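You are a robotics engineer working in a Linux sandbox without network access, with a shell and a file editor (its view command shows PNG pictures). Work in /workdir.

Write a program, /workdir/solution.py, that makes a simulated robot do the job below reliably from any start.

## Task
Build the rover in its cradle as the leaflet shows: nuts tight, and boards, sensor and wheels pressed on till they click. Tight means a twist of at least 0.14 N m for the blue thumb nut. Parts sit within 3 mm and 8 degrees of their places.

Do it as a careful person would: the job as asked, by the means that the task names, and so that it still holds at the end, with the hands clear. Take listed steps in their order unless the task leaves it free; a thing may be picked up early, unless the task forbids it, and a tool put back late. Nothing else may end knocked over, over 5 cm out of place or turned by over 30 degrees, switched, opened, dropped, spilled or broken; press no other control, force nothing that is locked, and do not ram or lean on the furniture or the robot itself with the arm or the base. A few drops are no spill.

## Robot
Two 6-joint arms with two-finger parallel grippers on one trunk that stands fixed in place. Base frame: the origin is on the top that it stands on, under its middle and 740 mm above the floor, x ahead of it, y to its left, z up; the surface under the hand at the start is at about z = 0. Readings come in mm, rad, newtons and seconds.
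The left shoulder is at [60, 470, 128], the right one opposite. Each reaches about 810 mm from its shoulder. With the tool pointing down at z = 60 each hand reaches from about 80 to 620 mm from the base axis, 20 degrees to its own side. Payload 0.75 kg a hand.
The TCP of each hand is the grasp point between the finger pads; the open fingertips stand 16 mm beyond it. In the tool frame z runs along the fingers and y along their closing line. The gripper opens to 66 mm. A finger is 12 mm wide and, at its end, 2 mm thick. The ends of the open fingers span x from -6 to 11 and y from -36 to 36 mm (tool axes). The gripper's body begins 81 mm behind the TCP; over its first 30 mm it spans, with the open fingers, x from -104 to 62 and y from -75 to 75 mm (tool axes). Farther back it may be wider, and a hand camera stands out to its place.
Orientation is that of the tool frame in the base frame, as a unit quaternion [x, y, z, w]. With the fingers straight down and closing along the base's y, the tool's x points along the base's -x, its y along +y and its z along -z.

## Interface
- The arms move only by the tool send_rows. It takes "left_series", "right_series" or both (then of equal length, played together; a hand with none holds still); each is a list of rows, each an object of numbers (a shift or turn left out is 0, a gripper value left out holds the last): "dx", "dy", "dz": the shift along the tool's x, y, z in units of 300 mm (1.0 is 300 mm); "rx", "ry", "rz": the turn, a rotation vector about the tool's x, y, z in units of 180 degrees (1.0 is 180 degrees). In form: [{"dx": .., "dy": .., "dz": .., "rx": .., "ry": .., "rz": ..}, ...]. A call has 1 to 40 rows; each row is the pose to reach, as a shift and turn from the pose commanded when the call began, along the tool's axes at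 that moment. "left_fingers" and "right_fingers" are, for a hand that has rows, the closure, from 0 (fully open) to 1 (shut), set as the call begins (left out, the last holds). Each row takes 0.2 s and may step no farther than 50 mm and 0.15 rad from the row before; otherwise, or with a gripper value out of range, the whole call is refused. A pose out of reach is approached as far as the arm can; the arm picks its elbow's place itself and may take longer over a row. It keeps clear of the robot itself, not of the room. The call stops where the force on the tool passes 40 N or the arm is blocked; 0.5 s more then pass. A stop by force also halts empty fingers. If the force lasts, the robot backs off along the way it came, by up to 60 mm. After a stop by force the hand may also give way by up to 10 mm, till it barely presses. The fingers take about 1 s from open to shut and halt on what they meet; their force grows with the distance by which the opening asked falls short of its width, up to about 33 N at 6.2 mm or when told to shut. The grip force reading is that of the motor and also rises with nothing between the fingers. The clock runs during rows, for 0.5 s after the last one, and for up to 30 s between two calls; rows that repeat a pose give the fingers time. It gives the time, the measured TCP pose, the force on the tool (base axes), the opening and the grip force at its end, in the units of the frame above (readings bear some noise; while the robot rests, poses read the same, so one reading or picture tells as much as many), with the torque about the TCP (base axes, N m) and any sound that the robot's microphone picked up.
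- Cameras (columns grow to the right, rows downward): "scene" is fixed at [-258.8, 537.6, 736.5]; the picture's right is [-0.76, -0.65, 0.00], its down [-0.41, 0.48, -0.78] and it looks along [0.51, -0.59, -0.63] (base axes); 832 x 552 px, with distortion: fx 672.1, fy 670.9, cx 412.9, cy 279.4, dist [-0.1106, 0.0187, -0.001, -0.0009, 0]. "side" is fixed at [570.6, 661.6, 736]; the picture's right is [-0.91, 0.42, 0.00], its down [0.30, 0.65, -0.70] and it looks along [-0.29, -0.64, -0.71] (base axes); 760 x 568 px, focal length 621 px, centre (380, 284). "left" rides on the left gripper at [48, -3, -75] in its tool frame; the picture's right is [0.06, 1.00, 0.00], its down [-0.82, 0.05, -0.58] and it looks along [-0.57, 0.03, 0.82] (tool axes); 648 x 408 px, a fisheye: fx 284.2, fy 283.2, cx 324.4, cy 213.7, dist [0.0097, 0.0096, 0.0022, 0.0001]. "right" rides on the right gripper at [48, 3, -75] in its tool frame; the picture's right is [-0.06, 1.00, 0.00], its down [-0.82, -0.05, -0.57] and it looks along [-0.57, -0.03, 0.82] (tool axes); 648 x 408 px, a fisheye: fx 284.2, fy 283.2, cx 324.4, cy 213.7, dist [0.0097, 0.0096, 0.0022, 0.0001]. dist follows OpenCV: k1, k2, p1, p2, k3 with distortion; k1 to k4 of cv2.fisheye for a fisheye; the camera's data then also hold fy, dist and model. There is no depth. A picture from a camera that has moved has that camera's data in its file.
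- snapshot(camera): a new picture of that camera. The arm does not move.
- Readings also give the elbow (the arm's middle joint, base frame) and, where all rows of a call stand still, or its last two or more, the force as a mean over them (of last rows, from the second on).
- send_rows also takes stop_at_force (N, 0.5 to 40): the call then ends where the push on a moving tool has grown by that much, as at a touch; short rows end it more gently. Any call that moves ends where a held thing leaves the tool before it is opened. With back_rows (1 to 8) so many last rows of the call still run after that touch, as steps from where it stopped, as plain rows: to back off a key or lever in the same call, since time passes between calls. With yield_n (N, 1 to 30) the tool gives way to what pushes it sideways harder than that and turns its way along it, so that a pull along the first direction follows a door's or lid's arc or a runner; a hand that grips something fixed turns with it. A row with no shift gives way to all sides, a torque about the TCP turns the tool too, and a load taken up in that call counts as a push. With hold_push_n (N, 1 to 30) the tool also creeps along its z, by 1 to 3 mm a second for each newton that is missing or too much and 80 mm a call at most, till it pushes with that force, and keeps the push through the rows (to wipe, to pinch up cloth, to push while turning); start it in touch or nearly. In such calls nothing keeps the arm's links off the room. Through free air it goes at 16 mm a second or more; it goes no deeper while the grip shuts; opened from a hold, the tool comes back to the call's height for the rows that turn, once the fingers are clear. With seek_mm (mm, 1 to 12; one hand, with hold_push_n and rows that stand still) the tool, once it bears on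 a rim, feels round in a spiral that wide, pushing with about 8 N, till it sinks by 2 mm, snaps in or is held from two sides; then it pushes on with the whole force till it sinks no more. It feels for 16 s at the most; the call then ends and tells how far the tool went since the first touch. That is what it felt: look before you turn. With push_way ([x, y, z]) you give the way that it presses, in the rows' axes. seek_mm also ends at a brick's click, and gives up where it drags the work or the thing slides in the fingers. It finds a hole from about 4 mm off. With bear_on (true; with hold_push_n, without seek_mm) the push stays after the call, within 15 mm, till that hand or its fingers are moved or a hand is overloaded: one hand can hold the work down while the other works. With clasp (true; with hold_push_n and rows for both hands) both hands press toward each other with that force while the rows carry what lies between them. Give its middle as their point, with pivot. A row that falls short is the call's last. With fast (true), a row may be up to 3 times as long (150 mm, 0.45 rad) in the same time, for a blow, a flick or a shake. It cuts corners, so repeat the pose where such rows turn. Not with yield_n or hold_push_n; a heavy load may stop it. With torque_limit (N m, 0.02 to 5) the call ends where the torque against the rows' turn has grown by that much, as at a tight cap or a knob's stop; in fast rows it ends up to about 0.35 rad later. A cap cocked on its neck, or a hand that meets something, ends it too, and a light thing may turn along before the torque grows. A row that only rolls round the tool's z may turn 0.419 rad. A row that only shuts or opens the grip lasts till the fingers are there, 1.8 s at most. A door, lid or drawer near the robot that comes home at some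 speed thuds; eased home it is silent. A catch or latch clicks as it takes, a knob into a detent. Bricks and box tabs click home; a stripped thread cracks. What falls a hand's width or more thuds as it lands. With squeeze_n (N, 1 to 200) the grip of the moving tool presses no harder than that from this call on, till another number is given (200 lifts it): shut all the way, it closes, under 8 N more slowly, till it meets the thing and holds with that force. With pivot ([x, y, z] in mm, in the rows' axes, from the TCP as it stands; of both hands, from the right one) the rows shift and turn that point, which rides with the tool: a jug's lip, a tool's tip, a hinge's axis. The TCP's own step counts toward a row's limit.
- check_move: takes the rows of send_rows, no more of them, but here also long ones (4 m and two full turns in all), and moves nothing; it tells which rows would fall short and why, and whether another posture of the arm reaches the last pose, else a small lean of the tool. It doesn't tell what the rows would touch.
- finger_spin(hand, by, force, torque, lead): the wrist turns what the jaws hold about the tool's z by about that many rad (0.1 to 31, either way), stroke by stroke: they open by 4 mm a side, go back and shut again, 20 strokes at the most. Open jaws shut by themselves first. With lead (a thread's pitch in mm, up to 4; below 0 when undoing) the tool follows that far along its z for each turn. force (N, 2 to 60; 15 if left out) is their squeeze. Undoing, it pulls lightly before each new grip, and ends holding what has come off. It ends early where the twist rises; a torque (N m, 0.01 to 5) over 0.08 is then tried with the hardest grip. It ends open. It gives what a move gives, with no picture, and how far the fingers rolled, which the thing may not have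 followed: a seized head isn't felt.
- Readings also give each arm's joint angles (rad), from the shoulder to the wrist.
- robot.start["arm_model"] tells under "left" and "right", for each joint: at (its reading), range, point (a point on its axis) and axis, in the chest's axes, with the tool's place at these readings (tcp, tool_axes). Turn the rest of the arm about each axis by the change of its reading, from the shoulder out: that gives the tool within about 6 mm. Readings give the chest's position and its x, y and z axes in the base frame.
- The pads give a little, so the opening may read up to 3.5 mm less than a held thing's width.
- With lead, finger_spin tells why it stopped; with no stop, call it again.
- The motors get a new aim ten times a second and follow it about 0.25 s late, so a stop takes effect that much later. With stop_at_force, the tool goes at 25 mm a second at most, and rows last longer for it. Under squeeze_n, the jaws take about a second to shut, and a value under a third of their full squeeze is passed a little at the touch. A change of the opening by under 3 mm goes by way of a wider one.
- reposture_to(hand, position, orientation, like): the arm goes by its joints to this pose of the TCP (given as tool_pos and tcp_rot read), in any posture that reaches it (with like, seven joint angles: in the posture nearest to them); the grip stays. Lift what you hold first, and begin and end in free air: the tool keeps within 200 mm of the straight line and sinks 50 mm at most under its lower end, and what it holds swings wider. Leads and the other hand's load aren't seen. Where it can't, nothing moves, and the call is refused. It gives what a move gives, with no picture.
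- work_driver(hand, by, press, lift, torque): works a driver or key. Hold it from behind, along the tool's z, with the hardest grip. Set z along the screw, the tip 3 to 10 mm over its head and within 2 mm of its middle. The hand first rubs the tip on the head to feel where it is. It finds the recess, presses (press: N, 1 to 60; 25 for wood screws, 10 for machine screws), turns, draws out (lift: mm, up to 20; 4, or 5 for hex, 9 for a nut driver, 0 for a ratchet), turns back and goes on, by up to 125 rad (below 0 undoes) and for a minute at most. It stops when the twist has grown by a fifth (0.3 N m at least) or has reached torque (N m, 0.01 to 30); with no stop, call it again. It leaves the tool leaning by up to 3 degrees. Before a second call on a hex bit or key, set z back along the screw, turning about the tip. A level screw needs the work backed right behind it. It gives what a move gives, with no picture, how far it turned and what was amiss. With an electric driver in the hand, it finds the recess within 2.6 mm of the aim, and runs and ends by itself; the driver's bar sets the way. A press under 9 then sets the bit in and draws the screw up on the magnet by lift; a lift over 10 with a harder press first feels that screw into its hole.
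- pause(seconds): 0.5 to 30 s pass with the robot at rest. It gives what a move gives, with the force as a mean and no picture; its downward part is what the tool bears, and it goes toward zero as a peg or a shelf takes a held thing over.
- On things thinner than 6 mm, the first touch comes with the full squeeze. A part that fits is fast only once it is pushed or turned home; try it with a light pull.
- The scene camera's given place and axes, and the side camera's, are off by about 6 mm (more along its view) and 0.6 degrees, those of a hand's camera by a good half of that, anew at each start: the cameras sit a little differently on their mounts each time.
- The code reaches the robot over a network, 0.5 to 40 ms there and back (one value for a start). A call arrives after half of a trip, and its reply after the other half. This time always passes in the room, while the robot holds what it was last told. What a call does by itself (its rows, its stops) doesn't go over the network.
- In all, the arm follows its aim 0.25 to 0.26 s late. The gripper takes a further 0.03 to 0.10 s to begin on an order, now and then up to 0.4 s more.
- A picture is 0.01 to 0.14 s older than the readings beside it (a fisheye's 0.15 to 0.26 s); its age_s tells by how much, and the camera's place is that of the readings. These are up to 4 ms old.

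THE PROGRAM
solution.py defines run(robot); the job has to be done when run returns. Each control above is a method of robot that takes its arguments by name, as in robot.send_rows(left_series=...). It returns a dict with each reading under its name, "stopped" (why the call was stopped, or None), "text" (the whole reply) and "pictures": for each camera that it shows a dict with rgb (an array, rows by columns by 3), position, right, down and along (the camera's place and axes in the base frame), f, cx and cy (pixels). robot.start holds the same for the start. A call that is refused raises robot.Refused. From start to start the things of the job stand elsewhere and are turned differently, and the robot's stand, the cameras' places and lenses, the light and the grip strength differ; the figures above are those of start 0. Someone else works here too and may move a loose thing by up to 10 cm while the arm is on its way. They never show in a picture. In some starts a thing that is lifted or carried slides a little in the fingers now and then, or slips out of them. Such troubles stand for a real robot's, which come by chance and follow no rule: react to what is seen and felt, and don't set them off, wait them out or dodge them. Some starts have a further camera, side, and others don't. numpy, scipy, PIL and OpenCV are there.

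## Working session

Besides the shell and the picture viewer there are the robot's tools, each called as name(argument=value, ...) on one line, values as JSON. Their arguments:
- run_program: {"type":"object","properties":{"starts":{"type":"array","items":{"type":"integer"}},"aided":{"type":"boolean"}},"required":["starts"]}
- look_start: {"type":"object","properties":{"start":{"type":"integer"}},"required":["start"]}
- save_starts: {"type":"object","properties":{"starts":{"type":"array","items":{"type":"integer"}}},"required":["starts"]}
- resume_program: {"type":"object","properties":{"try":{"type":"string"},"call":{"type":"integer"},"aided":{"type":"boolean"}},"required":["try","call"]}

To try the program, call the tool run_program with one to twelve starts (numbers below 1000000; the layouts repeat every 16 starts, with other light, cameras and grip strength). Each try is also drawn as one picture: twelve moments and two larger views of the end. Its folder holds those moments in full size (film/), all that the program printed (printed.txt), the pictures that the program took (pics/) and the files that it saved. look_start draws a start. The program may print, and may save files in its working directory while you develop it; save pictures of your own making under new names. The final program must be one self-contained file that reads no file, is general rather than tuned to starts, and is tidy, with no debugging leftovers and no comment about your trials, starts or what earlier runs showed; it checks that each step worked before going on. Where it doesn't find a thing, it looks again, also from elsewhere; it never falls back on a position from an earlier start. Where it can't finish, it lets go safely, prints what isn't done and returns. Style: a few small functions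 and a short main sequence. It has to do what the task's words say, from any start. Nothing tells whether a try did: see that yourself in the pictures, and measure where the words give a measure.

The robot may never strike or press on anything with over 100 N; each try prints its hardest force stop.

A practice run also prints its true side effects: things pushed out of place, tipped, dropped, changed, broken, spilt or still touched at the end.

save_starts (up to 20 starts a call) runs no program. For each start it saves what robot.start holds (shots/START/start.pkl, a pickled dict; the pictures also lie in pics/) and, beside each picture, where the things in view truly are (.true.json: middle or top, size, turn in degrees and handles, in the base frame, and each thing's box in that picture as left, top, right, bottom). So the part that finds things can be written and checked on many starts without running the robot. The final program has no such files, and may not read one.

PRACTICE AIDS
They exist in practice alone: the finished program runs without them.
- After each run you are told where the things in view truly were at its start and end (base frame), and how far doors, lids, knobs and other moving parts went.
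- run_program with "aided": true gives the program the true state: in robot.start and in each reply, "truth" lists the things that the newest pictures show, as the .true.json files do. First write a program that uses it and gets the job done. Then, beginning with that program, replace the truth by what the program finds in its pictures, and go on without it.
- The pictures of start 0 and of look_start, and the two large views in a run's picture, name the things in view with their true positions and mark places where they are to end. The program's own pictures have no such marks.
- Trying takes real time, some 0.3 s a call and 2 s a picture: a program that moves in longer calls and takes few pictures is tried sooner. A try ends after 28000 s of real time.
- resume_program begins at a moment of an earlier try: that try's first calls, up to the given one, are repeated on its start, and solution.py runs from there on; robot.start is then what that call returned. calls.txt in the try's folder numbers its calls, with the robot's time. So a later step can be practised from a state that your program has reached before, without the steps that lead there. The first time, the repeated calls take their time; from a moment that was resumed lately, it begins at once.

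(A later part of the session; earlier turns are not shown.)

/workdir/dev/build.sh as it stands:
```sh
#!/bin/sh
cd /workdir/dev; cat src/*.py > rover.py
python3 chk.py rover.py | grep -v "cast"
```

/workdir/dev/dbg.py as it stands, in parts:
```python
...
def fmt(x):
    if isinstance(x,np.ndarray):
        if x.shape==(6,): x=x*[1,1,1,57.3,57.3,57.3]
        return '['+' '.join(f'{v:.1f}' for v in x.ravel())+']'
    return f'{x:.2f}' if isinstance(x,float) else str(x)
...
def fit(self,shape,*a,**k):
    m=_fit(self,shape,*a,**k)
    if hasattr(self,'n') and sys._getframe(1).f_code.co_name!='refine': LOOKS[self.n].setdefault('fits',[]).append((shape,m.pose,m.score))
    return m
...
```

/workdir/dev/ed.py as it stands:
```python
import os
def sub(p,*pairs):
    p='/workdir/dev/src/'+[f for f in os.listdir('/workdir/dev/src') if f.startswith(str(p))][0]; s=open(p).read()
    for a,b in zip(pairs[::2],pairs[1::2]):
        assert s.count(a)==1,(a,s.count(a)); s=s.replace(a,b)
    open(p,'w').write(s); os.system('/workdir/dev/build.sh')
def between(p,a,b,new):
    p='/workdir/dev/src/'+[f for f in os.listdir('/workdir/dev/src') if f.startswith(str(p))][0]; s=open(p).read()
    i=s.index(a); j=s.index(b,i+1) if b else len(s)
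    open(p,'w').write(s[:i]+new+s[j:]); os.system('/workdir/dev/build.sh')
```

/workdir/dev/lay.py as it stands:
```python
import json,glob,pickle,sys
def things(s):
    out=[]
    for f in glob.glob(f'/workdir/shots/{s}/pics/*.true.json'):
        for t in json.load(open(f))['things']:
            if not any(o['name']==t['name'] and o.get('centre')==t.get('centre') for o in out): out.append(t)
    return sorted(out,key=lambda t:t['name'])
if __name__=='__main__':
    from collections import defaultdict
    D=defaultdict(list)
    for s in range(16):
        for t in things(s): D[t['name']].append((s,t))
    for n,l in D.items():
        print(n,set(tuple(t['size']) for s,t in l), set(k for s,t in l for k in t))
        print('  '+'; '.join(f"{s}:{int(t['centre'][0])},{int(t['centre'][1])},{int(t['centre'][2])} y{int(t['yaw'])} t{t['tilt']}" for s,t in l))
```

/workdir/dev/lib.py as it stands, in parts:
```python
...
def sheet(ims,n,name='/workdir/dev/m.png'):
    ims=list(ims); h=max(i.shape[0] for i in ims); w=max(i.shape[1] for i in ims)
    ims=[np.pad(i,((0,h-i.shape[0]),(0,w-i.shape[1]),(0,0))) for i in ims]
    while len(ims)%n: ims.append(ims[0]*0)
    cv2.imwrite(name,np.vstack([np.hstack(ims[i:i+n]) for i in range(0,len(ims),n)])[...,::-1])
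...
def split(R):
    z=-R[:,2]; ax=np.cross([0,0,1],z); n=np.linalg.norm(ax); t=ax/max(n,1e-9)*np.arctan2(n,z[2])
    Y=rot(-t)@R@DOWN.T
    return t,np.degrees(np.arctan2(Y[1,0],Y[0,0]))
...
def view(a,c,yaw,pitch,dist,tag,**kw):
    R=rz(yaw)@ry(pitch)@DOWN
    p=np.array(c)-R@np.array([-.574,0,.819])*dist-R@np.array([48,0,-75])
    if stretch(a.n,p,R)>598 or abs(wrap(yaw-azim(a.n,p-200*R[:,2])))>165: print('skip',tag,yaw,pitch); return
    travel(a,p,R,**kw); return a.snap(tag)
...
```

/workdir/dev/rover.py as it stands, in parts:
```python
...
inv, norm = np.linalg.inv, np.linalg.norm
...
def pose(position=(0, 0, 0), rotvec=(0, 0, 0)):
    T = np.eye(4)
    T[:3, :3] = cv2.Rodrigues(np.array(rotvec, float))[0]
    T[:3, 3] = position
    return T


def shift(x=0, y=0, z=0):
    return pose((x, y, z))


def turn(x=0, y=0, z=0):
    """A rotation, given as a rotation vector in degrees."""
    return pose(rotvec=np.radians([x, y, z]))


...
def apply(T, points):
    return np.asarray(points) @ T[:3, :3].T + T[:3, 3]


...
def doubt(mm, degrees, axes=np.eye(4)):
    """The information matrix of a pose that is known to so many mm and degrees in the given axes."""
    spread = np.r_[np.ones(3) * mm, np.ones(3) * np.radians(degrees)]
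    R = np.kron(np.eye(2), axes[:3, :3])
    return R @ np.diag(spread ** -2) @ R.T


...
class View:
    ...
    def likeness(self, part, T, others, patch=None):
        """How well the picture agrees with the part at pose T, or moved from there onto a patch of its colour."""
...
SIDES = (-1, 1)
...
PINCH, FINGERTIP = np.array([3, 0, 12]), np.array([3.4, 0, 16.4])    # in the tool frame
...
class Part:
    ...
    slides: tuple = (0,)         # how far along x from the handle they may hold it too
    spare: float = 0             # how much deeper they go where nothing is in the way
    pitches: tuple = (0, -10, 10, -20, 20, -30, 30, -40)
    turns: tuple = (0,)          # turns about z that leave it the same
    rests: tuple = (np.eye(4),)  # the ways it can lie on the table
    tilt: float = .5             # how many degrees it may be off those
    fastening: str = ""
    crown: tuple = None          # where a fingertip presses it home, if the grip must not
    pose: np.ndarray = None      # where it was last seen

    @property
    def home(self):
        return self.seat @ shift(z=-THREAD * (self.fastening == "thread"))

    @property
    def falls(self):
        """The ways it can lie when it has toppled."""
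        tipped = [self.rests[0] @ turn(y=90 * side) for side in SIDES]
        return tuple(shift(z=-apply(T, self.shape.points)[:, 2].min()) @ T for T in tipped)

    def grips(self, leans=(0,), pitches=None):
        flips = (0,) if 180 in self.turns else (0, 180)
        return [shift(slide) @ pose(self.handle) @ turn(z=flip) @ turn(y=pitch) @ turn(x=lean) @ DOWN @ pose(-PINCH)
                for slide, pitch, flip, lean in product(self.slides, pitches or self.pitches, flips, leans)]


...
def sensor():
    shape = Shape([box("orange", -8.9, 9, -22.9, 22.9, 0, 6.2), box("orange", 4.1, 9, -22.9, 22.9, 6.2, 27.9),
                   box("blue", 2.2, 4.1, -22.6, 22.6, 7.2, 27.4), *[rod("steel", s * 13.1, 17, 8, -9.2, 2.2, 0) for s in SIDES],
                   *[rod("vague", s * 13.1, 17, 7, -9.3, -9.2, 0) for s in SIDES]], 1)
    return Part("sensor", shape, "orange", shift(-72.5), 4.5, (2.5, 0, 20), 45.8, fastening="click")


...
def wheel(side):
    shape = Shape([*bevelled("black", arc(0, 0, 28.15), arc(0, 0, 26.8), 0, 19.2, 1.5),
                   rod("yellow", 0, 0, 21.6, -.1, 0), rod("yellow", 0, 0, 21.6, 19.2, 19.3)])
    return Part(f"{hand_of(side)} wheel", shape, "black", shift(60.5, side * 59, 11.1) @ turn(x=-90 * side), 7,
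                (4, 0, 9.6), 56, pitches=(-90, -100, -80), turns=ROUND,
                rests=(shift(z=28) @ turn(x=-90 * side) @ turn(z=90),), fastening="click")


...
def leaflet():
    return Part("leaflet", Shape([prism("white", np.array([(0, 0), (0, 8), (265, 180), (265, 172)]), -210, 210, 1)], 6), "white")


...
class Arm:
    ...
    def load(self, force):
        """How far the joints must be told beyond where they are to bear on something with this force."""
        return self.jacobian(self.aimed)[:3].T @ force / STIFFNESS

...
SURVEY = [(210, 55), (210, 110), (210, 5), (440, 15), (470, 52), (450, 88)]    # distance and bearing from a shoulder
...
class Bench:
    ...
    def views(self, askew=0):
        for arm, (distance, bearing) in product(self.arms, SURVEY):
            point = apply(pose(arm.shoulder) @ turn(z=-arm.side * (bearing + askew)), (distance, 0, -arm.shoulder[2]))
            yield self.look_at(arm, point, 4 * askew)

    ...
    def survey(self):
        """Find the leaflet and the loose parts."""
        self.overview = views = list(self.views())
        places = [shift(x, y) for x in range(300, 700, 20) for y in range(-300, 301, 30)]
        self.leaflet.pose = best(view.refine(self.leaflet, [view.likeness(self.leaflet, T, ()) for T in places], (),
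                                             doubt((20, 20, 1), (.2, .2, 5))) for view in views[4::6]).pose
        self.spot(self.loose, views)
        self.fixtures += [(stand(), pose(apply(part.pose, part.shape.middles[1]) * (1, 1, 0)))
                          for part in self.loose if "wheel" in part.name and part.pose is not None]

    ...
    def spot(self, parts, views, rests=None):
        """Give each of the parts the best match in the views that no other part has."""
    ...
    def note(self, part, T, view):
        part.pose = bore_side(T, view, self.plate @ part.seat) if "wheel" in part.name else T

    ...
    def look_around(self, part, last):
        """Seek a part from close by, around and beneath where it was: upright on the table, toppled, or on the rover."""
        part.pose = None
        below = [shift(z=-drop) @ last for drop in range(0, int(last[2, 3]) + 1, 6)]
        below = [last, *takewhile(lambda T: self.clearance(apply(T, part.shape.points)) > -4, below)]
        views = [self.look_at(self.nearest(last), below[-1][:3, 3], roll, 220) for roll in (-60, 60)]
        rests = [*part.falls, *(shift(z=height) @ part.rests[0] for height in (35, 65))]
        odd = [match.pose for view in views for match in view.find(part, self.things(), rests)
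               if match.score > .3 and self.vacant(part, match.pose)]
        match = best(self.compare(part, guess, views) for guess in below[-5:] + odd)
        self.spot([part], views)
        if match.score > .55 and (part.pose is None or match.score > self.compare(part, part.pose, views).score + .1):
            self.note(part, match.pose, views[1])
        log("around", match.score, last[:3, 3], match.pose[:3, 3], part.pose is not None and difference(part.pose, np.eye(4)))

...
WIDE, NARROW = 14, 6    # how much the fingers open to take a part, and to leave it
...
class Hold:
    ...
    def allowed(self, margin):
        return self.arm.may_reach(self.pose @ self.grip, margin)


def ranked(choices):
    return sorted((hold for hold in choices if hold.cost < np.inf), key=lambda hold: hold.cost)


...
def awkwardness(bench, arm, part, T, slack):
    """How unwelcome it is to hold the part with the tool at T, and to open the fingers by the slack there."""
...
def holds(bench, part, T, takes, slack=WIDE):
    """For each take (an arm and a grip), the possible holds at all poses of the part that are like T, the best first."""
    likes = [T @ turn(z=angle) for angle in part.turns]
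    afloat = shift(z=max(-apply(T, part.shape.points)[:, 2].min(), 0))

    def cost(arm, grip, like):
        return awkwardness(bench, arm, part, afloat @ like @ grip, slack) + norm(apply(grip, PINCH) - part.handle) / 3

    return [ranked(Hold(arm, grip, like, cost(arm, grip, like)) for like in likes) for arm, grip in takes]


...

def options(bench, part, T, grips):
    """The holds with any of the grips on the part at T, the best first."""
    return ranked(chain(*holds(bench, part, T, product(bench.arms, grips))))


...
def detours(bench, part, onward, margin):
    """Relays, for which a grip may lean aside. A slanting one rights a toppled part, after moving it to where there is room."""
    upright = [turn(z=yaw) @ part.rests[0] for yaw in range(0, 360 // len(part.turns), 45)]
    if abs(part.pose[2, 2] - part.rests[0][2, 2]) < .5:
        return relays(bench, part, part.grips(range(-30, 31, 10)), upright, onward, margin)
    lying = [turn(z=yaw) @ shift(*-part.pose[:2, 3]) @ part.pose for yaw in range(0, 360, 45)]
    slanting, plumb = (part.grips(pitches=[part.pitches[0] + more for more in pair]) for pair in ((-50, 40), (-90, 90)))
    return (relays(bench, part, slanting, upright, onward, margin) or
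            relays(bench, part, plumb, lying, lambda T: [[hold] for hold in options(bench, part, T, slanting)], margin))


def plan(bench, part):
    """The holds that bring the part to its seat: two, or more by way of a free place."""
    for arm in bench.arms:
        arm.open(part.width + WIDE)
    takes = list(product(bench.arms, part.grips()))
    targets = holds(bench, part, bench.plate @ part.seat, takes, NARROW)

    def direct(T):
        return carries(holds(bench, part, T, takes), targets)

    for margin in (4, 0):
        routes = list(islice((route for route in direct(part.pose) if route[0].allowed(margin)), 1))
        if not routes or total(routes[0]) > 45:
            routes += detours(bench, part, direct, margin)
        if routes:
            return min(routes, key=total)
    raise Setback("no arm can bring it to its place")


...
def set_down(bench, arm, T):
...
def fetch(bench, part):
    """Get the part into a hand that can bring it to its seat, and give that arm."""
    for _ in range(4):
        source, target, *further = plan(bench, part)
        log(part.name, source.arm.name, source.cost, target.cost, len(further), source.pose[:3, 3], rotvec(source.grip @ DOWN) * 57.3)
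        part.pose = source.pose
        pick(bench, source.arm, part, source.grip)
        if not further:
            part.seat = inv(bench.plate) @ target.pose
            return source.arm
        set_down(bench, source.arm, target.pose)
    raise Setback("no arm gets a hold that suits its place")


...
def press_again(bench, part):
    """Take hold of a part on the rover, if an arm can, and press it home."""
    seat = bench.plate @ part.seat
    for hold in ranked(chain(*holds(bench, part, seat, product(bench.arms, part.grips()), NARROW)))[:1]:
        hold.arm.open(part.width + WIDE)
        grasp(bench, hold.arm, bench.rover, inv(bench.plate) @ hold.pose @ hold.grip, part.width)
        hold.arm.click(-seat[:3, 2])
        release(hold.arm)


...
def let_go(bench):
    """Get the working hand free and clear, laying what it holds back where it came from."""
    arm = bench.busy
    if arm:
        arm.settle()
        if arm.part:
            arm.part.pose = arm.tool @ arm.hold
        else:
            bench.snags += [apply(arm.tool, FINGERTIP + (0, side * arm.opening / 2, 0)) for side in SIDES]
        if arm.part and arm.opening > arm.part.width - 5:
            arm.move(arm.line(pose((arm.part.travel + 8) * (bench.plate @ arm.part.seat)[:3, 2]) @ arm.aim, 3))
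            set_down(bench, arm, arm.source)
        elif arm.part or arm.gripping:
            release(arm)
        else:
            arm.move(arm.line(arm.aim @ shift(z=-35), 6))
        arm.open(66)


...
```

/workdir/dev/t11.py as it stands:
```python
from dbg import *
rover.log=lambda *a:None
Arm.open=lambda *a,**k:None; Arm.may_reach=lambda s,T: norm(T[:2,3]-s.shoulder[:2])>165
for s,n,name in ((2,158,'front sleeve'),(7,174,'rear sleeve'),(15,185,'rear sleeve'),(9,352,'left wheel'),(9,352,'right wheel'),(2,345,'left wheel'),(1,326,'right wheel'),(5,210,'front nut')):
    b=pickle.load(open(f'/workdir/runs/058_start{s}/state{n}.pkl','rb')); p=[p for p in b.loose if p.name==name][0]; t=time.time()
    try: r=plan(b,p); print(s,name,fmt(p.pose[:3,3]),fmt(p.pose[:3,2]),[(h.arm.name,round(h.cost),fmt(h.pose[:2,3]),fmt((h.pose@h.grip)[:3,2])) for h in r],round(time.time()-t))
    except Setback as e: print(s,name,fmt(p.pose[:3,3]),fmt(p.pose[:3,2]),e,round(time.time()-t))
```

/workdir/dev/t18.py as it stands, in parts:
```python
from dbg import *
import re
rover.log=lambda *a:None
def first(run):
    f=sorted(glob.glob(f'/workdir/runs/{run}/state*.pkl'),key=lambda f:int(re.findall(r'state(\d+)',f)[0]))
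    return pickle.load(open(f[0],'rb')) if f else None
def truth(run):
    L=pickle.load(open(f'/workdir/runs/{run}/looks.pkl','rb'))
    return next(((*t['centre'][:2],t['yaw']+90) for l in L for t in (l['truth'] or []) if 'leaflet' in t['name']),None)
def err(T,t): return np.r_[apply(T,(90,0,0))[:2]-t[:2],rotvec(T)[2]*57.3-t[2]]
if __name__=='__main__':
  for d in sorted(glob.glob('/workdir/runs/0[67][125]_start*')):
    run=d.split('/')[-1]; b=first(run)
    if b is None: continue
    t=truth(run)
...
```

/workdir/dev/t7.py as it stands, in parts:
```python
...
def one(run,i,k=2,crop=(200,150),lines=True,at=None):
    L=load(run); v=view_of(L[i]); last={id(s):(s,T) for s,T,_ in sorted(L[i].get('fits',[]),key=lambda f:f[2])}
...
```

View /workdir/dev/m.png

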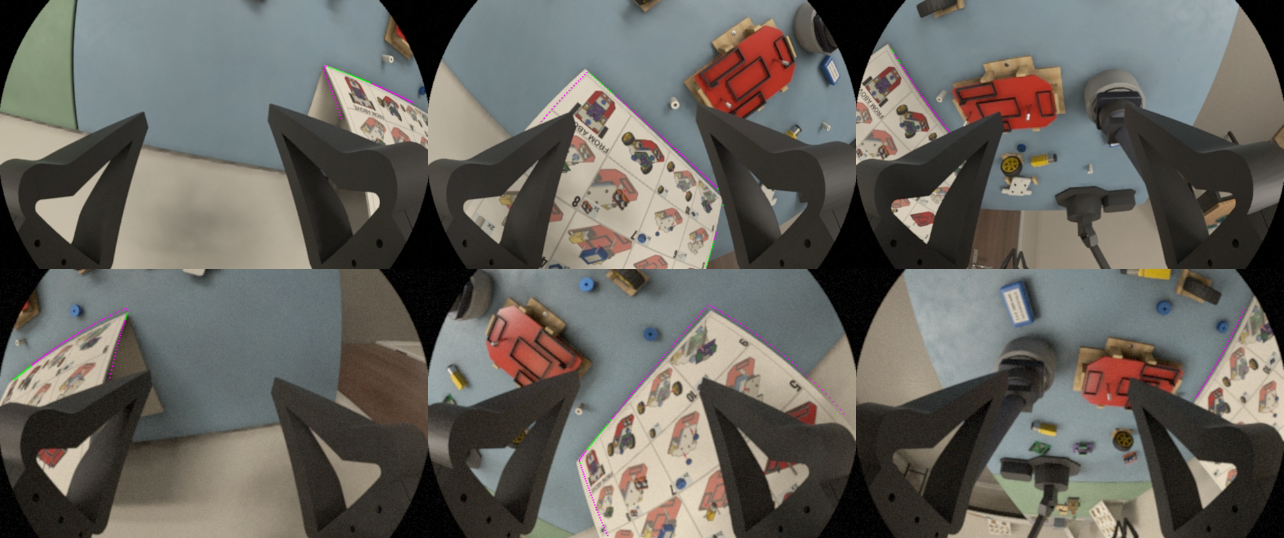

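```bash
cd /workdir/dev; python3 - <<'E'
from t18 import *
for d in sorted(glob.glob('/workdir/runs/0[567][1257]_start*')):
    run=d.split('/')[-1]
    try: b=first(run); t=truth(run); ahead=b.overview[4::6]; assert t and ahead
    except Exception: continue
    lf=leaflet(); places = [shift(x, y) for x in range(300, 700, 20) for y in range(-300, 301, 30)]
    S=np.array([[v.likeness(lf,P,()).score for v in ahead] for P in places]).min(1); g=places[S.argmax()]
    far=np.array([norm(P[:2,3]-g[:2,3])>100 for P in places])
    e=err(ahead[0].fit(lf.shape,g,doubt((20, 20, 1), (.2, .2, 5)),(),24).pose,t)
    print(run[:3],int(run.split('start')[1])%16,f'{S.max():.2f}/{S[far].max():.2f}',e.round().astype(int),end=' | ')
E
```

```text
055 0 0.45/0.31 [-5 -3  0] | 055 2 0.44/0.31 [-7 18  0] | 055 3 0.50/0.26 [ 0 -3  0] | 055 5 0.42/0.39 [-7 13  0] | 055 9 0.43/0.23 [ 3 17  1] | 055 10 0.48/0.27 [ 5 -9 -2] | 055 11 0.45/0.25 [-6 -1  0] | 055 12 0.46/0.27 [-2  8  0] | 055 14 0.44/0.22 [-3 -9 -1] | 055 0 0.46/0.36 [-6 -4  0] | 055 1 0.43/0.33 [ 0  5 -1] | 055 6 0.49/0.26 [-3 17  0] | 057 2 0.43/0.29 [-8 18  0] | 057 4 0.41/0.32 [-6  0  0] | 057 7 0.44/0.29 [ 1 -3  1] | 057 8 0.48/0.36 [-5 -6  0] | 057 9 0.43/0.25 [ 2 17  1] | 057 10 0.47/0.26 [ 5 -9 -1] | 057 11 0.47/0.27 [-5 -2  0] | 057 13 0.45/0.39 [ 0 -6 -1] | 057 15 0.44/0.29 [-2 13  0] | 057 0 0.45/0.34 [-5 -4  0] | 057 1 0.43/0.34 [ 2  5 -1] | 057 3 0.48/0.28 [-1  9  1] | 061 4 0.45/0.30 [-5 11  0] | 061 5 0.44/0.32 [-6 12  0] | 061 6 0.49/0.27 [-4 16  0] | 061 7 0.41/0.31 [ 1 -2  1] | 061 8 0.50/0.34 [-5 -7  0] | 061 10 0.46/0.26 [ 4 -8 -1] | 061 11 0.46/0.28 [-6 -1  0] | 061 12 0.48/0.24 [-2 10  0] | 061 13 0.45/0.35 [ 1 -8 -1] | 061 14 0.44/0.26 [ -3 -10  -1] | 061 15 0.44/0.28 [-2 12  0] | 061 0 0.46/0.35 [-5 -5  0] |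 071 4 0.43/0.32 [-6 12  0] | 071 5 0.41/0.37 [-8 12  0] | 071 10 0.48/0.25 [ 5 -8 -1] | 071 11 0.47/0.29 [-5 -1  0] | 071 12 0.45/0.30 [-2 10  0] | 071 13 0.46/0.38 [ 0 -7 -1] | 071 14 0.41/0.27 [ -3 -11  -1] | 071 15 0.48/0.28 [-2 13  1] | 071 0 0.45/0.38 [-5 -3  0] | 071 1 0.43/0.33 [ 2  5 -1] | 071 2 0.46/0.31 [-7 19  0] | 071 3 0.50/0.25 [-1 -2  1] | 072 6 0.49/0.26 [-4 17  0] | 072 7 0.45/0.26 [ 1 -3  1] | 072 8 0.49/0.36 [-6 -6  0] | 072 9 0.41/0.23 [ 2 16  0] | 072 12 0.45/0.31 [-1  9  0] | 072 13 0.44/0.35 [ 0 -7 -1] | 072 14 0.42/0.23 [ -3 -10  -1] | 072 15 0.49/0.28 [-2 13  0] | 072 0 0.44/0.37 [-5 -5  0] | 072 2 0.44/0.30 [-7 18  0] | 072 10 0.46/0.27 [ 4 -8 -1] | 072 11 0.48/0.29 [-6 -1  0] | 075 10 0.46/0.27 [ 5 -9 -1] | 075 14 0.42/0.23 [ -2 -11  -1] | 075 3 0.49/0.26 [-1 -3  0] | 075 5 0.41/0.35 [-7 14  0] | 
```

```bash
cd /workdir/dev; sed -n '/^116\/38/,/^140/p' ../runs/075_start5/log.txt | grep -v truth | cut -c1-150; cat t7.py | head -20; python3 - <<'E'
from t7 import *
L=load('075_start5')
for i in (39,40,43): print([(round(float(s),2),fmt(T[:3,3])) for _,T,s in L[i]['fits']])
sheet([one('075_start5',i,3,(130,110),l,None) for l in (False,True) for i in (39,40,43)],3)
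E
```

```text
116/38 front sleeve left 34.29 20.54 2 [221.2 179.1 5.2] [0.0 40.0 0.0]
The front sleeve: it is not where it was.
120/40 SETBACK
127/42 around 0.98 [220.9 176.3 5.1] [221.8 180.0 2.9] [221.8 180.0 2.9 -68.9 -74.2 -71.4]
131/42 front sleeve left 69.12 20.54 2 [221.8 180.0 2.9] [0.0 40.0 0.0]
The front sleeve: it is not where it was.
133/43 SETBACK
140/45 around 0.98 [221.8 180.0 2.9] [222.0 180.3 2.2] [222.0 180.3 2.2 -67.7 -76.0 -73.6]
from dbg import *
ims=[]
def one(run,i,k=2,crop=(200,150),lines=True,at=None):
    L=load(run); v=view_of(L[i]); last={id(s):(s,T) for s,T,_ in sorted(L[i].get('fits',[]),key=lambda f:f[2])}
    it=list(last.values())
    c=v.project(apply(it[0][1],it[0][0].points.mean(0))) if at is None else np.array(at)
    im=np.ascontiguousarray(draw(v,it if lines else [],k,crop,at=c)); cv2.putText(im,f'{run[-2:]}:{i}',(3,14),0,.5,(255,255,0)); ims.append(im)
if __name__=='__main__':
    one('057_start55',215); one('057_start55',218); one('057_start58',216); one('057_start58',220); one('057_start58',222); one('057_start58',222,lines=False)
    one('057_start52',171,lines=False,crop=(400,300),k=1); one('057_start52',172,lines=False,crop=(400,300),k=1);one('057_start58',230)
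    sheet(ims,3)
[(0.55, '[220.9 176.3 5.1]'), (0.55, '[220.9 176.3 5.1]')]
[(0.28, '[221.3 175.5 5.8]'), (0.28, '[221.3 175.5 5.8]')]
[(0.17, '[220.0 178.9 3.5]'), (0.17, '[220.0 178.9 3.5]')]Traceback (most recent call last):
  File "<stdin>", line 4, in <module>
  File "/workdir/dev/lib.py", line 58, in sheet
    ims=list(ims); h=max(i.shape[0] for i in ims); w=max(i.shape[1] for i in ims)
                     ~~~^^^^^^^^^^^^^^^^^^^^^^^^^
  File "/workdir/dev/lib.py", line 58, in <genexpr>
    ims=list(ims); h=max(i.shape[0] for i in ims); w=max(i.shape[1] for i in ims)
                         ^^^^^^^
AttributeError: 'NoneType' object has no attribute 'shape'
```

View /workdir/dev/m.png

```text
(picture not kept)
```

```bash
cd /workdir/dev; python3 - <<'E'
from t7 import *
[one('075_start5',i,2,(170,130),l,None) for l in (False,True) for i in (39,40,43)]
sheet(ims,3)
E
```

```text
(no output)
```

View /workdir/dev/m.png

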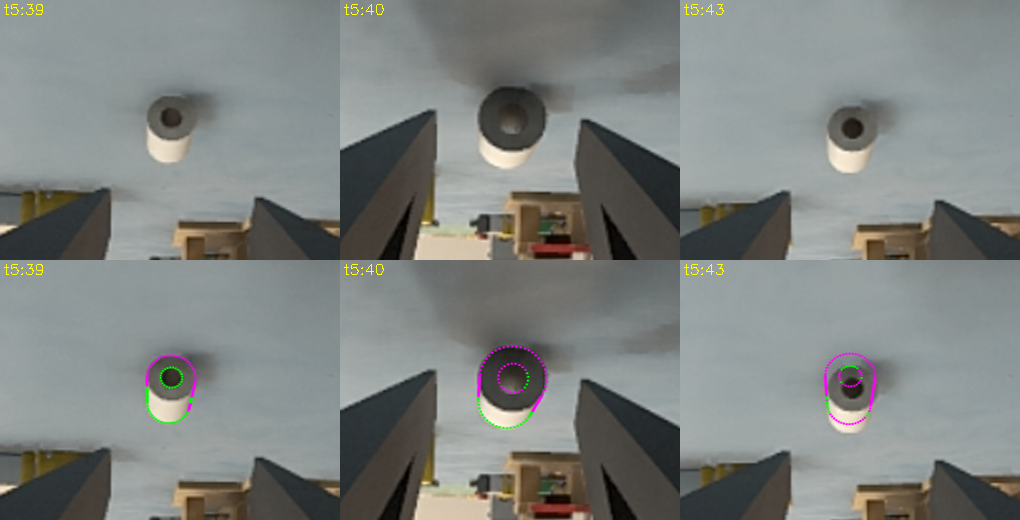

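```bash
cd /workdir/dev; python3 - <<'E'
from ed import *
sub(3,'''    pose: np.ndarray = None      # where it was last seen
''','''    pose: np.ndarray = None      # where it was last seen
    tried: tuple = ()            # the grips that have been tried on it
''','''    @property
    def falls(self):
        """The ways it can lie when it has toppled."""
        tipped = [self.rests[0] @ turn(y=90 * side) for side in SIDES]
        return tuple(shift(z=-apply(T, self.shape.points)[:, 2].min()) @ T for T in tipped)
''','''    @property
    def toppled(self):
        return abs(self.pose[2, 2] - self.rests[0][2, 2]) > .5

    @property
    def falls(self):
        """The ways it can lie when it has toppled."""
        return tuple(self.afloat(shift(z=-100) @ self.rests[0] @ turn(y=90 * side)) for side in SIDES)

    def afloat(self, T):
        """The pose, raised as far as it reaches into the table."""
        return shift(z=max(-apply(T, self.shape.points)[:, 2].min(), 0)) @ T
''')
sub(6,'''    likes = [T @ turn(z=angle) for angle in part.turns]
    afloat = shift(z=max(-apply(T, part.shape.points)[:, 2].min(), 0))

    def cost(arm, grip, like):
        return awkwardness(bench, arm, part, afloat @ like @ grip, slack) + norm(apply(grip, PINCH) - part.handle) / 3
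''','''    likes, lift = [T @ turn(z=angle) for angle in part.turns], part.afloat(T) @ inv(T)

    def cost(arm, grip, like):
        repeats = max(sum(np.allclose(grip, tried) for tried in part.tried) - 1, 0)
        return awkwardness(bench, arm, part, lift @ like @ grip, slack) + norm(apply(grip, PINCH) - part.handle) / 3 + 15 * repeats
''','''    if abs(part.pose[2, 2] - part.rests[0][2, 2]) < .5:
''','''    if not part.toppled:
''','''    lying = [turn(z=yaw) @ shift(*-part.pose[:2, 3]) @ part.pose for yaw in range(0, 360, 45)]
''','''    lying = [turn(z=yaw) @ max(part.falls, key=lambda T: T[2, :3] @ part.pose[2, :3]) for yaw in range(0, 360, 45)]
''','''if route[0].allowed(margin)), 1))''','''if not part.toppled and route[0].allowed(margin)), 1))''')
sub(7,'''        part.pose = source.pose
''','''        part.pose, part.tried = source.pose, (*part.tried, source.grip)
''','''set_down(bench, arm, arm.source)''','''set_down(bench, arm, arm.part.afloat(arm.source))''',
'''    for hold in ranked(chain(*holds(bench, part, seat, product(bench.arms, part.grips()), NARROW)))[:1]:''',
'''    for hold in options(bench, part, seat, part.grips(), NARROW)[:1]:''')
sub(6,'''def options(bench, part, T, grips):''','''def options(bench, part, T, grips, slack=WIDE):''','''product(bench.arms, grips))))''','''product(bench.arms, grips), slack)))''')
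between(5,'''        places = [shift(x, y)''','''        self.spot(self.loose, views)''','''        places, ahead = [shift(x, y) for x in range(300, 700, 20) for y in range(-300, 301, 30)], views[4::len(SURVEY)]
        guess = max(places, key=lambda T: min(view.likeness(self.leaflet, T, ()).score for view in ahead))
        self.leaflet.pose = ahead[0].fit(self.leaflet.shape, guess, doubt((20, 20, 1), (.2, .2, 5)), (), 24).pose
''')
sub(5,'''            self.note(part, match.pose, views[1])''','''            self.note(part, part.afloat(match.pose), views[1])''')
E
awk 'length>130' rover.py
```

```text
ARGS 1353 ('options', False)
        return awkwardness(bench, arm, part, lift @ like @ grip, slack) + norm(apply(grip, PINCH) - part.handle) / 3 + 15 * repeats
        log(part.name, source.arm.name, source.cost, target.cost, len(further), source.pose[:3, 3], rotvec(source.grip @ DOWN) * 57.3)
```

```bash
cd /workdir/dev; python3 - <<'E'
from ed import *
sub(6,'''        return awkwardness(bench, arm, part, lift @ like @ grip, slack) + norm(apply(grip, PINCH) - part.handle) / 3 + 15 * repeats
''','''        off_centre = norm(apply(grip, PINCH) - part.handle)
        return awkwardness(bench, arm, part, lift @ like @ grip, slack) + off_centre / 3 + 15 * repeats
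''')
E
./build.sh; sed -i 's/lambda s,T: norm/lambda s,T,m: norm/' t11.py; timeout 500 python3 t11.py; python3 -c "
from dbg import *
print([T[:3,3] for T in sensor().falls],[T[:3,3] for T in wheel(1).falls])"
```

```text
2 front sleeve [216.7 -123.8 4.3] [-0.5 -0.9 -0.0] [('right', 39, '[216.7 -123.8]', '[0.4 0.7 -0.6]'), ('right', 20, '[220.0 -340.0]', '[-0.3 0.6 -0.8]'), ('right', 5, '[220.0 -340.0]', '[0.0 0.0 -1.0]'), ('right', 9, '[238.7 42.5]', '[0.0 -0.0 -1.0]')] 19
7 rear sleeve [458.3 -225.5 2.3] [0.1 -1.0 -0.0] [('right', 37, '[458.3 -225.5]', '[-0.0 0.6 -0.8]'), ('right', 25, '[140.0 -60.0]', '[0.4 0.7 -0.6]'), ('right', 6, '[140.0 -60.0]', '[0.0 0.2 -1.0]'), ('right', 9, '[364.2 -10.4]', '[0.1 0.2 -1.0]')] 26
15 rear sleeve [326.0 44.0 4.8] [0.9 0.3 -0.1] [('left', 12, '[326.0 44.0]', '[-0.2 0.0 -1.0]'), ('left', 8, '[340.0 340.0]', '[0.0 0.0 -1.0]'), ('left', 29, '[340.0 340.0]', '[-0.0 -0.6 -0.8]')] 18
9 left wheel [381.0 221.2 22.4] [-0.1 -0.1 -1.0] [('left', 26, '[381.0 221.2]', '[-0.4 0.4 -0.8]'), ('left', 25, '[300.0 260.0]', '[0.0 0.8 -0.6]'), ('left', 6, '[300.0 260.0]', '[0.0 0.0 -1.0]'), ('left', 10, '[404.5 52.8]', '[0.0 0.0 -1.0]')] 1
9 right wheel [398.5 -246.5 20.1] [-0.0 0.0 -1.0] [('right', 24, '[398.5 -246.5]', '[-0.3 -0.6 -0.8]'), ('right', 25, '[140.0 -220.0]', '[-0.0 -0.8 -0.6]'), ('right', 7, '[140.0 -220.0]', '[-0.0 -0.0 -1.0]'), ('right', 10, '[406.1 -65.1]', '[-0.0 -0.0 -1.0]')] 2
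2 left wheel [334.1 278.3 22.0] [0.0 -0.1 -1.0] [('left', 23, '[334.1 278.3]', '[-0.2 0.5 -0.8]'), ('left', 28, '[100.0 220.0]', '[-0.2 0.8 -0.6]'), ('left', 8, '[100.0 220.0]', '[0.0 0.0 -1.0]'), ('left', 9, '[345.1 102.4]', '[-0.3 -0.0 -1.0]')] 1
1 right wheel [405.2 -250.5 22.5] [0.0 0.1 -1.0] [('right', 22, '[405.2 -250.5]', '[0.4 -0.4 -0.8]'), ('right', 25, '[420.0 -340.0]', '[-0.0 -0.8 -0.6]'), ('right', 6, '[420.0 -340.0]', '[-0.0 -0.0 -1.0]'), ('right', 10, '[399.7 -74.0]', '[-0.3 0.0 -1.0]')] 1
5 front nut [322.6 -164.8 9.8] [0.9 -0.4 0.0] [('right', 7, '[322.6 -164.8]', '[0.0 0.0 -1.0]'), ('right', 6, '[140.0 -260.0]', '[-0.0 0.0 -1.0]'), ('right', 21, '[140.0 -260.0]', '[0.6 0.0 -0.8]')] 21
[array([0. , 0. , 9.2]), array([0., 0., 9.])] [array([0. , 0. , 0.1]), array([ 0. ,  0. , 19.3])]
```

run_program(starts=[3,10,5], aided=true)

```text
start 3: the program ran to its end; ended at 1844 s after 844 calls; force stops 0; side effects: none; picture: runs/076_start3/film.png
truly, at the start (base frame, mm): gear motor middle [236.0, 207.0, 11.0], turned -150.0 degrees; spacer sleeve middle [113.0, -226.0, 11.0], turned -28.0 degrees; gear motor middle [86.0, -98.0, 11.0], turned 31.0 degrees; spacer sleeve middle [302.0, -129.0, 11.0], turned -116.0 degrees; battery pack middle [397.0, 116.0, 9.0], turned -107.0 degrees; rover deck middle [400.0, 319.0, 19.0], turned -81.0 degrees; rover wheel middle [340.0, 185.0, 27.0], turned 0.0 degrees; blue thumb nut middle [26.0, -352.0, 7.0], turned 151.0 degrees; rover wheel middle [340.0, -205.0, 27.0], turned 0.0 degrees; blue thumb nut middle [184.0, -248.0, 7.0], turned -61.0 degrees; rover controller board middle [180.0, -145.0, 5.0], turned -158.0 degrees; motor shield middle [280.0, -371.0, 10.0], turned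 -132.0 degrees; distance sensor middle [379.0, -301.0, 14.0], turned 35.0 degrees; rover chassis middle [289.0, -10.0, 45.0], turned -90.0 degrees; rover leaflet middle [602.0, 6.0, 133.0], turned -91.0 degrees
truly, at the end (base frame, mm): gear motor middle [236.0, 207.0, 11.0], turned -150.0 degrees; spacer sleeve middle [113.0, -226.0, 11.0], turned -28.0 degrees; gear motor middle [86.0, -98.0, 11.0], turned 31.0 degrees; spacer sleeve middle [242.0, -9.0, 45.0], turned 5.0 degrees; battery pack middle [397.0, 116.0, 9.0], turned -107.0 degrees; rover deck middle [400.0, 319.0, 19.0], turned -81.0 degrees; rover wheel middle [340.0, 185.0, 27.0], turned 0.0 degrees; blue thumb nut middle [26.0, -352.0, 7.0], turned 151.0 degrees; rover wheel middle [340.0, -205.0, 27.0], turned 0.0 degrees; blue thumb nut middle [184.0, -248.0, 7.0], turned -61.0 degrees; rover controller board middle [180.0, -145.0, 5.0], turned -158.0 degrees; motor shield middle [280.0, -371.0, 10.0], turned -132.0 degrees; distance sensor middle [216.0, -9.0, 48.0], turned -91.0 degrees; rover chassis middle [288.0, -10.0, 45.0], turned -91.0 degrees; rover leaflet middle [602.0, 6.0, 133.0], turned -91.0 degrees

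start 10: the program ran to its end; ended at 634 s after 276 calls; force stops 0; side effects: none; picture: runs/076_start10/film.png
truly, at the start (base frame, mm): gear motor middle [154.0, 191.0, 11.0], turned -172.0 degrees; spacer sleeve middle [324.0, -43.0, 11.0], turned 175.0 degrees; gear motor middle [29.0, -201.0, 11.0], turned -10.0 degrees; spacer sleeve middle [39.0, 239.0, 11.0], turned 104.0 degrees; battery pack middle [-12.0, 108.0, 9.0], turned 17.0 degrees; rover deck middle [271.0, 341.0, 15.0], turned -27.0 degrees; rover wheel middle [240.0, 185.0, 27.0], turned 0.0 degrees; blue thumb nut middle [328.0, 140.0, 7.0], turned -57.0 degrees; rover wheel middle [240.0, -205.0, 27.0], turned 0.0 degrees; blue thumb nut middle [201.0, 136.0, 7.0], turned 162.0 degrees; rover controller board middle [15.0, -321.0, 5.0], turned -23.0 degrees; motor shield middle [145.0, -290.0, 10.0], turned -81.0 degrees; distance sensor middle [312.0, -332.0, 14.0], turned -127.0 degrees; rover chassis middle [189.0, -10.0, 45.0], turned -90.0 degrees; rover leaflet middle [478.0, 35.0, 133.0], turned -86.0 degrees
truly, at the end (base frame, mm): gear motor middle [154.0, 191.0, 11.0], turned -172.0 degrees; spacer sleeve middle [142.0, -10.0, 45.0], turned 0.0 degrees; gear motor middle [29.0, -201.0, 11.0], turned -10.0 degrees; spacer sleeve middle [39.0, 239.0, 11.0], turned 104.0 degrees; battery pack middle [-12.0, 108.0, 9.0], turned 17.0 degrees; rover deck middle [271.0, 341.0, 15.0], turned -27.0 degrees; rover wheel middle [240.0, 185.0, 27.0], turned 0.0 degrees; blue thumb nut middle [328.0, 140.0, 7.0], turned -57.0 degrees; rover wheel middle [240.0, -205.0, 27.0], turned 0.0 degrees; blue thumb nut middle [201.0, 136.0, 7.0], turned 162.0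 degrees; rover controller board middle [15.0, -321.0, 5.0], turned -23.0 degrees; motor shield middle [145.0, -290.0, 10.0], turned -81.0 degrees; distance sensor middle [116.0, -10.0, 48.0], turned -90.0 degrees; rover chassis middle [188.0, -10.0, 45.0], turned -90.0 degrees; rover leaflet middle [478.0, 35.0, 133.0], turned -86.0 degrees

start 5: the program ran to its end; ended at 577 s after 272 calls; force stops 0; side effects: none; picture: runs/076_start5/film.png
truly, at the start (base frame, mm): gear motor middle [170.0, 76.0, 11.0], turned 165.0 degrees; spacer sleeve middle [94.0, -123.0, 11.0], turned 23.0 degrees; gear motor middle [245.0, -281.0, 11.0], turned -32.0 degrees; spacer sleeve middle [310.0, 114.0, 11.0], turned -32.0 degrees; battery pack middle [454.0, 54.0, 9.0], turned -179.0 degrees; rover deck middle [403.0, 287.0, 16.0], turned 66.0 degrees; rover wheel middle [390.0, 135.0, 27.0], turned 0.0 degrees; blue thumb nut middle [482.0, -210.0, 7.0], turned -50.0 degrees; rover wheel middle [390.0, -255.0, 27.0], turned 0.0 degrees; blue thumb nut middle [438.0, -149.0, 7.0], turned -79.0 degrees; rover controller board middle [243.0, -433.0, 5.0], turned 45.0 degrees; motor shield middle [275.0, -192.0, 10.0], turned -87.0 degrees; distance sensor middle [379.0, -405.0, 14.0], turned 28.0 degrees; rover chassis middle [339.0, -60.0, 45.0], turned -90.0 degrees; rover leaflet middle [657.0, 73.0, 133.0], turned -90.0 degrees
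truly, at the end (base frame, mm): gear motor middle [170.0, 76.0, 11.0], turned 165.0 degrees; spacer sleeve middle [94.0, -123.0, 11.0], turned 23.0 degrees; gear motor middle [245.0, -281.0, 11.0], turned -32.0 degrees; spacer sleeve middle [291.0, -61.0, 45.0], turned -100.0 degrees; battery pack middle [454.0, 54.0, 9.0], turned -179.0 degrees; rover deck middle [403.0, 287.0, 16.0], turned 66.0 degrees; rover wheel middle [390.0, 135.0, 27.0], turned 0.0 degrees; blue thumb nut middle [482.0, -210.0, 7.0], turned -50.0 degrees; rover wheel middle [390.0, -255.0, 27.0], turned 0.0 degrees; blue thumb nut middle [438.0, -149.0, 7.0], turned -79.0 degrees; rover controller board middle [243.0, -433.0, 5.0], turned 45.0 degrees; motor shield middle [275.0, -192.0, 10.0], turned -87.0 degrees; distance sensor middle [266.0, -60.0, 48.0], turned -90.0 degrees; rover chassis middle [338.0, -60.0, 45.0], turned -90.0 degrees; rover leaflet middle [657.0, 73.0, 133.0], turned -90.0 degrees
```

```bash
cd /workdir; for s in 3 10 5; do echo == $s; grep -v -e truth -e ' pick ' -e ' miss ' -e dipped -e pressed -e SETBACK -e 'SAVE t' -e shaken -e closed runs/076_start$s/log.txt | cut -c1-150 | head -50; done
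```

```text
== 3
91/34 around 0.48 [139.8 -297.1 6.2] [123.9 -280.4 1.1] False
121/48 around 0.89 [125.8 -279.3 5.3] [124.0 -278.7 4.3] [124.0 -278.7 9.5 107.9 -46.9 95.1]
121/48 TOPPLED front sleeve [124.0 -278.7 9.5] [0.7 -0.7 -0.1]
125/48 front sleeve right 15.38 8.78 1 [124.0 -278.7 9.5] [-0.0 -90.0 -0.0]
143/51 front sleeve left 30.73 20.36 2 [140.8 -18.1 6.2] [0.0 40.0 0.0]
164/55 front sleeve left 5.41 8.61 0 [143.0 257.0 0.0] [0.0 -0.0 0.0]
194/67 placed [0.1 -0.5 -0.2 -0.1 -0.1 0.1] 0.97 0.89
194/67 SAVE done t=467
223/73 around 0.50 [97.7 260.5 9.7] [99.9 258.2 4.4] False
253/87 around 0.49 [98.9 257.7 8.0] [99.9 258.8 5.4] False
283/101 around 0.52 [99.7 258.4 9.2] [100.0 258.7 5.1] [99.0 249.0 -0.5 -0.8 0.8 89.6]
283/101 TOPPLED sensor [99.0 249.0 -0.5] [-0.0 0.0 1.0]
286/101 sensor left 5.34 6.36 0 [99.0 249.0 -0.5] [0.0 -0.0 180.0]
The sensor: it is not where it was.
295/104 around 0.64 [99.0 249.0 -0.5] [100.1 259.3 3.0] [100.1 259.3 12.3 64.5 75.0 -75.9]
299/104 sensor left 24.87 8.21 1 [100.1 259.3 12.3] [-0.0 -90.0 -0.0]
The sensor: it is not where it was.
308/107 around 0.53 [100.1 259.3 12.3] [99.9 258.6 3.5] False
338/121 around 0.52 [98.9 257.3 7.9] [100.1 258.6 4.3] False
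368/135 around 0.50 [100.0 258.5 9.3] [99.8 258.2 4.5] False
398/149 around 0.54 [96.9 259.5 8.3] [99.9 258.6 5.5] False
The sensor: it is nowhere to be seen.
431/163 around 0.53 [99.0 257.5 8.0] [100.0 258.7 4.2] False
461/177 around 0.51 [99.9 258.2 9.1] [100.0 258.8 4.3] False
491/191 around 0.53 [96.5 259.7 8.4] [99.9 258.3 4.6] False
The sensor: it is nowhere to be seen.
524/205 around 0.54 [99.0 257.6 8.1] [99.6 258.5 5.0] False
554/219 around 0.51 [99.6 258.5 9.1] [99.9 259.0 5.2] False
584/233 around 0.51 [96.9 260.0 8.4] [99.7 258.7 5.0] False
The sensor: it is nowhere to be seen.
617/247 around 0.54 [98.8 257.0 8.0] [100.3 258.6 4.2] False
647/261 around 0.53 [100.1 258.1 9.2] [99.5 258.6 5.9] False
677/275 around 0.52 [96.8 259.5 8.4] [99.8 258.5 5.8] False
The sensor: it is nowhere to be seen.
710/289 around 0.55 [99.3 257.2 8.1] [100.0 258.7 4.2] False
740/303 around 0.54 [99.6 258.6 9.3] [100.2 258.4 2.8] False
770/317 around 0.51 [97.1 259.2 8.3] [99.7 258.7 6.0] [99.1 249.0 -0.4 -0.8 0.8 89.8]
773/317 sensor left 11.71 9.91 0 [99.1 249.0 -0.4] [31.3 -0.0 177.3]
The sensor: it has moved in the fingers.
797/323 around 0.61 [98.8 247.1 -0.6] [99.5 256.2 2.1] [99.5 256.2 12.4 64.0 75.0 -76.1]
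803/323 sensor left 36.96 18.37 2 [99.5 256.2 12.4] [-61.6 0.0 169.2]
826/328 sensor left 5.50 6.34 0 [139.3 92.9 5.4] [0.0 -0.0 0.0]
  ! 842 send_rows {'heard': 'snap'}
844/333 SAVE done t=1844
real 1566 cpu 240
== 10
100/40 around 0.98 [100.0 -97.6 7.2] [85.3 -114.0 5.3] [85.3 -114.0 7.4 -102.7 -41.6 -98.0]
100/40 TOPPLED front sleeve [85.3 -114.0 7.4] [0.7 0.7 -0.0]
108/40 front sleeve right 9.02 9.30 1 [85.3 -114.0 7.4] [0.0 90.0 0.0]
126/43 front sleeve right 31.13 24.44 2 [100.5 -98.7 5.9] [0.0 -50.0 0.0]
144/46 front sleeve right 5.61 8.12 0 [422.7 -300.3 0.0] [0.0 -0.0 0.0]
182/62 placed [-0.3 0.2 0.2 -0.1 0.4 0.0] 0.96 0.97
182/62 SAVE done t=440
206/67 around 0.99 [343.4 -180.2 8.5] [343.2 -181.8 5.1] [343.2 -181.8 9.2 63.9 -64.2 70.7]
206/67 TOPPLED sensor [343.2 -181.8 9.2] [-0.0 -1.0 0.1]
210/67 sensor right 7.39 6.02 1 [343.2 -181.8 9.2] [127.3 -0.0 127.3]
232/72 sensor right 25.93 18.41 2 [382.0 -300.7 8.4] [0.0 40.0 0.0]
251/76 sensor right 5.53 5.90 0 [382.5 -299.5 -1.0] [0.0 -0.0 0.0]
  ! 274 send_rows {'heard': 'snap'}
276/84 SAVE done t=634
real 609 cpu 116
== 5
94/35 around 0.98 [223.5 178.1 9.8] [226.6 181.4 3.2] [226.6 181.4 7.4 -70.2 -71.6 -68.0]
94/35 TOPPLED front sleeve [226.6 181.4 7.4] [-0.0 1.0 -0.0]
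100/35 front sleeve left 8.15 8.08 1 [226.6 181.4 7.4] [0.0 90.0 0.0]
116/37 front sleeve left 31.72 20.54 2 [179.8 218.6 5.8] [0.0 40.0 0.0]
154/39 front sleeve right 6.30 8.67 0 [180.7 -24.6 3.5] [0.0 -10.0 0.0]
187/52 placed [-0.8 -0.4 0.4 -0.2 0.5 0.2] 1.00 0.94
187/52 SAVE done t=404
211/56 around 0.55 [139.0 -59.7 9.0] [137.9 -60.6 8.0] [137.9 -60.6 11.9 106.4 42.7 -96.3]
211/56 TOPPLED sensor [137.9 -60.6 11.9] [-0.7 -0.7 -0.1]
217/56 sensor right 8.91 8.20 1 [137.9 -60.6 11.9] [-0.0 -90.0 -0.0]
235/59 sensor right 32.10 18.38 2 [180.9 -178.5 7.9] [-61.6 0.0 169.2]
252/62 sensor right 5.40 5.98 0 [182.5 -178.0 -1.2] [0.0 -0.0 0.0]
  ! 270 send_rows {'heard': 'snap'}
272/68 SAVE done t=577
real 561 cpu 138
```

```bash
cd /workdir/dev; python3 - <<'E'
from t7 import *
[one(r,i,4,(80,80),l,None) for l in (False,True) for r,i in (('076_start3',103),('076_start5',56),('076_start3',105))]
sheet(ims,3)
for r,i in (('076_start3',105),('076_start5',57),('076_start5',58)):
    L=load(r); print([(round(float(s),2),fmt(T[:3,3])) for _,T,s in L[i]['fits']])
E
```

```text
[(0.4, '[97.5 258.4 12.0]'), (0.35, '[98.3 257.3 12.7]')]
[(0.66, '[138.9 -60.4 10.2]'), (0.34, '[137.5 -61.8 12.0]')]
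[(0.79, '[138.6 -60.7 8.7]'), (0.41, '[138.3 -61.0 9.5]')]
```

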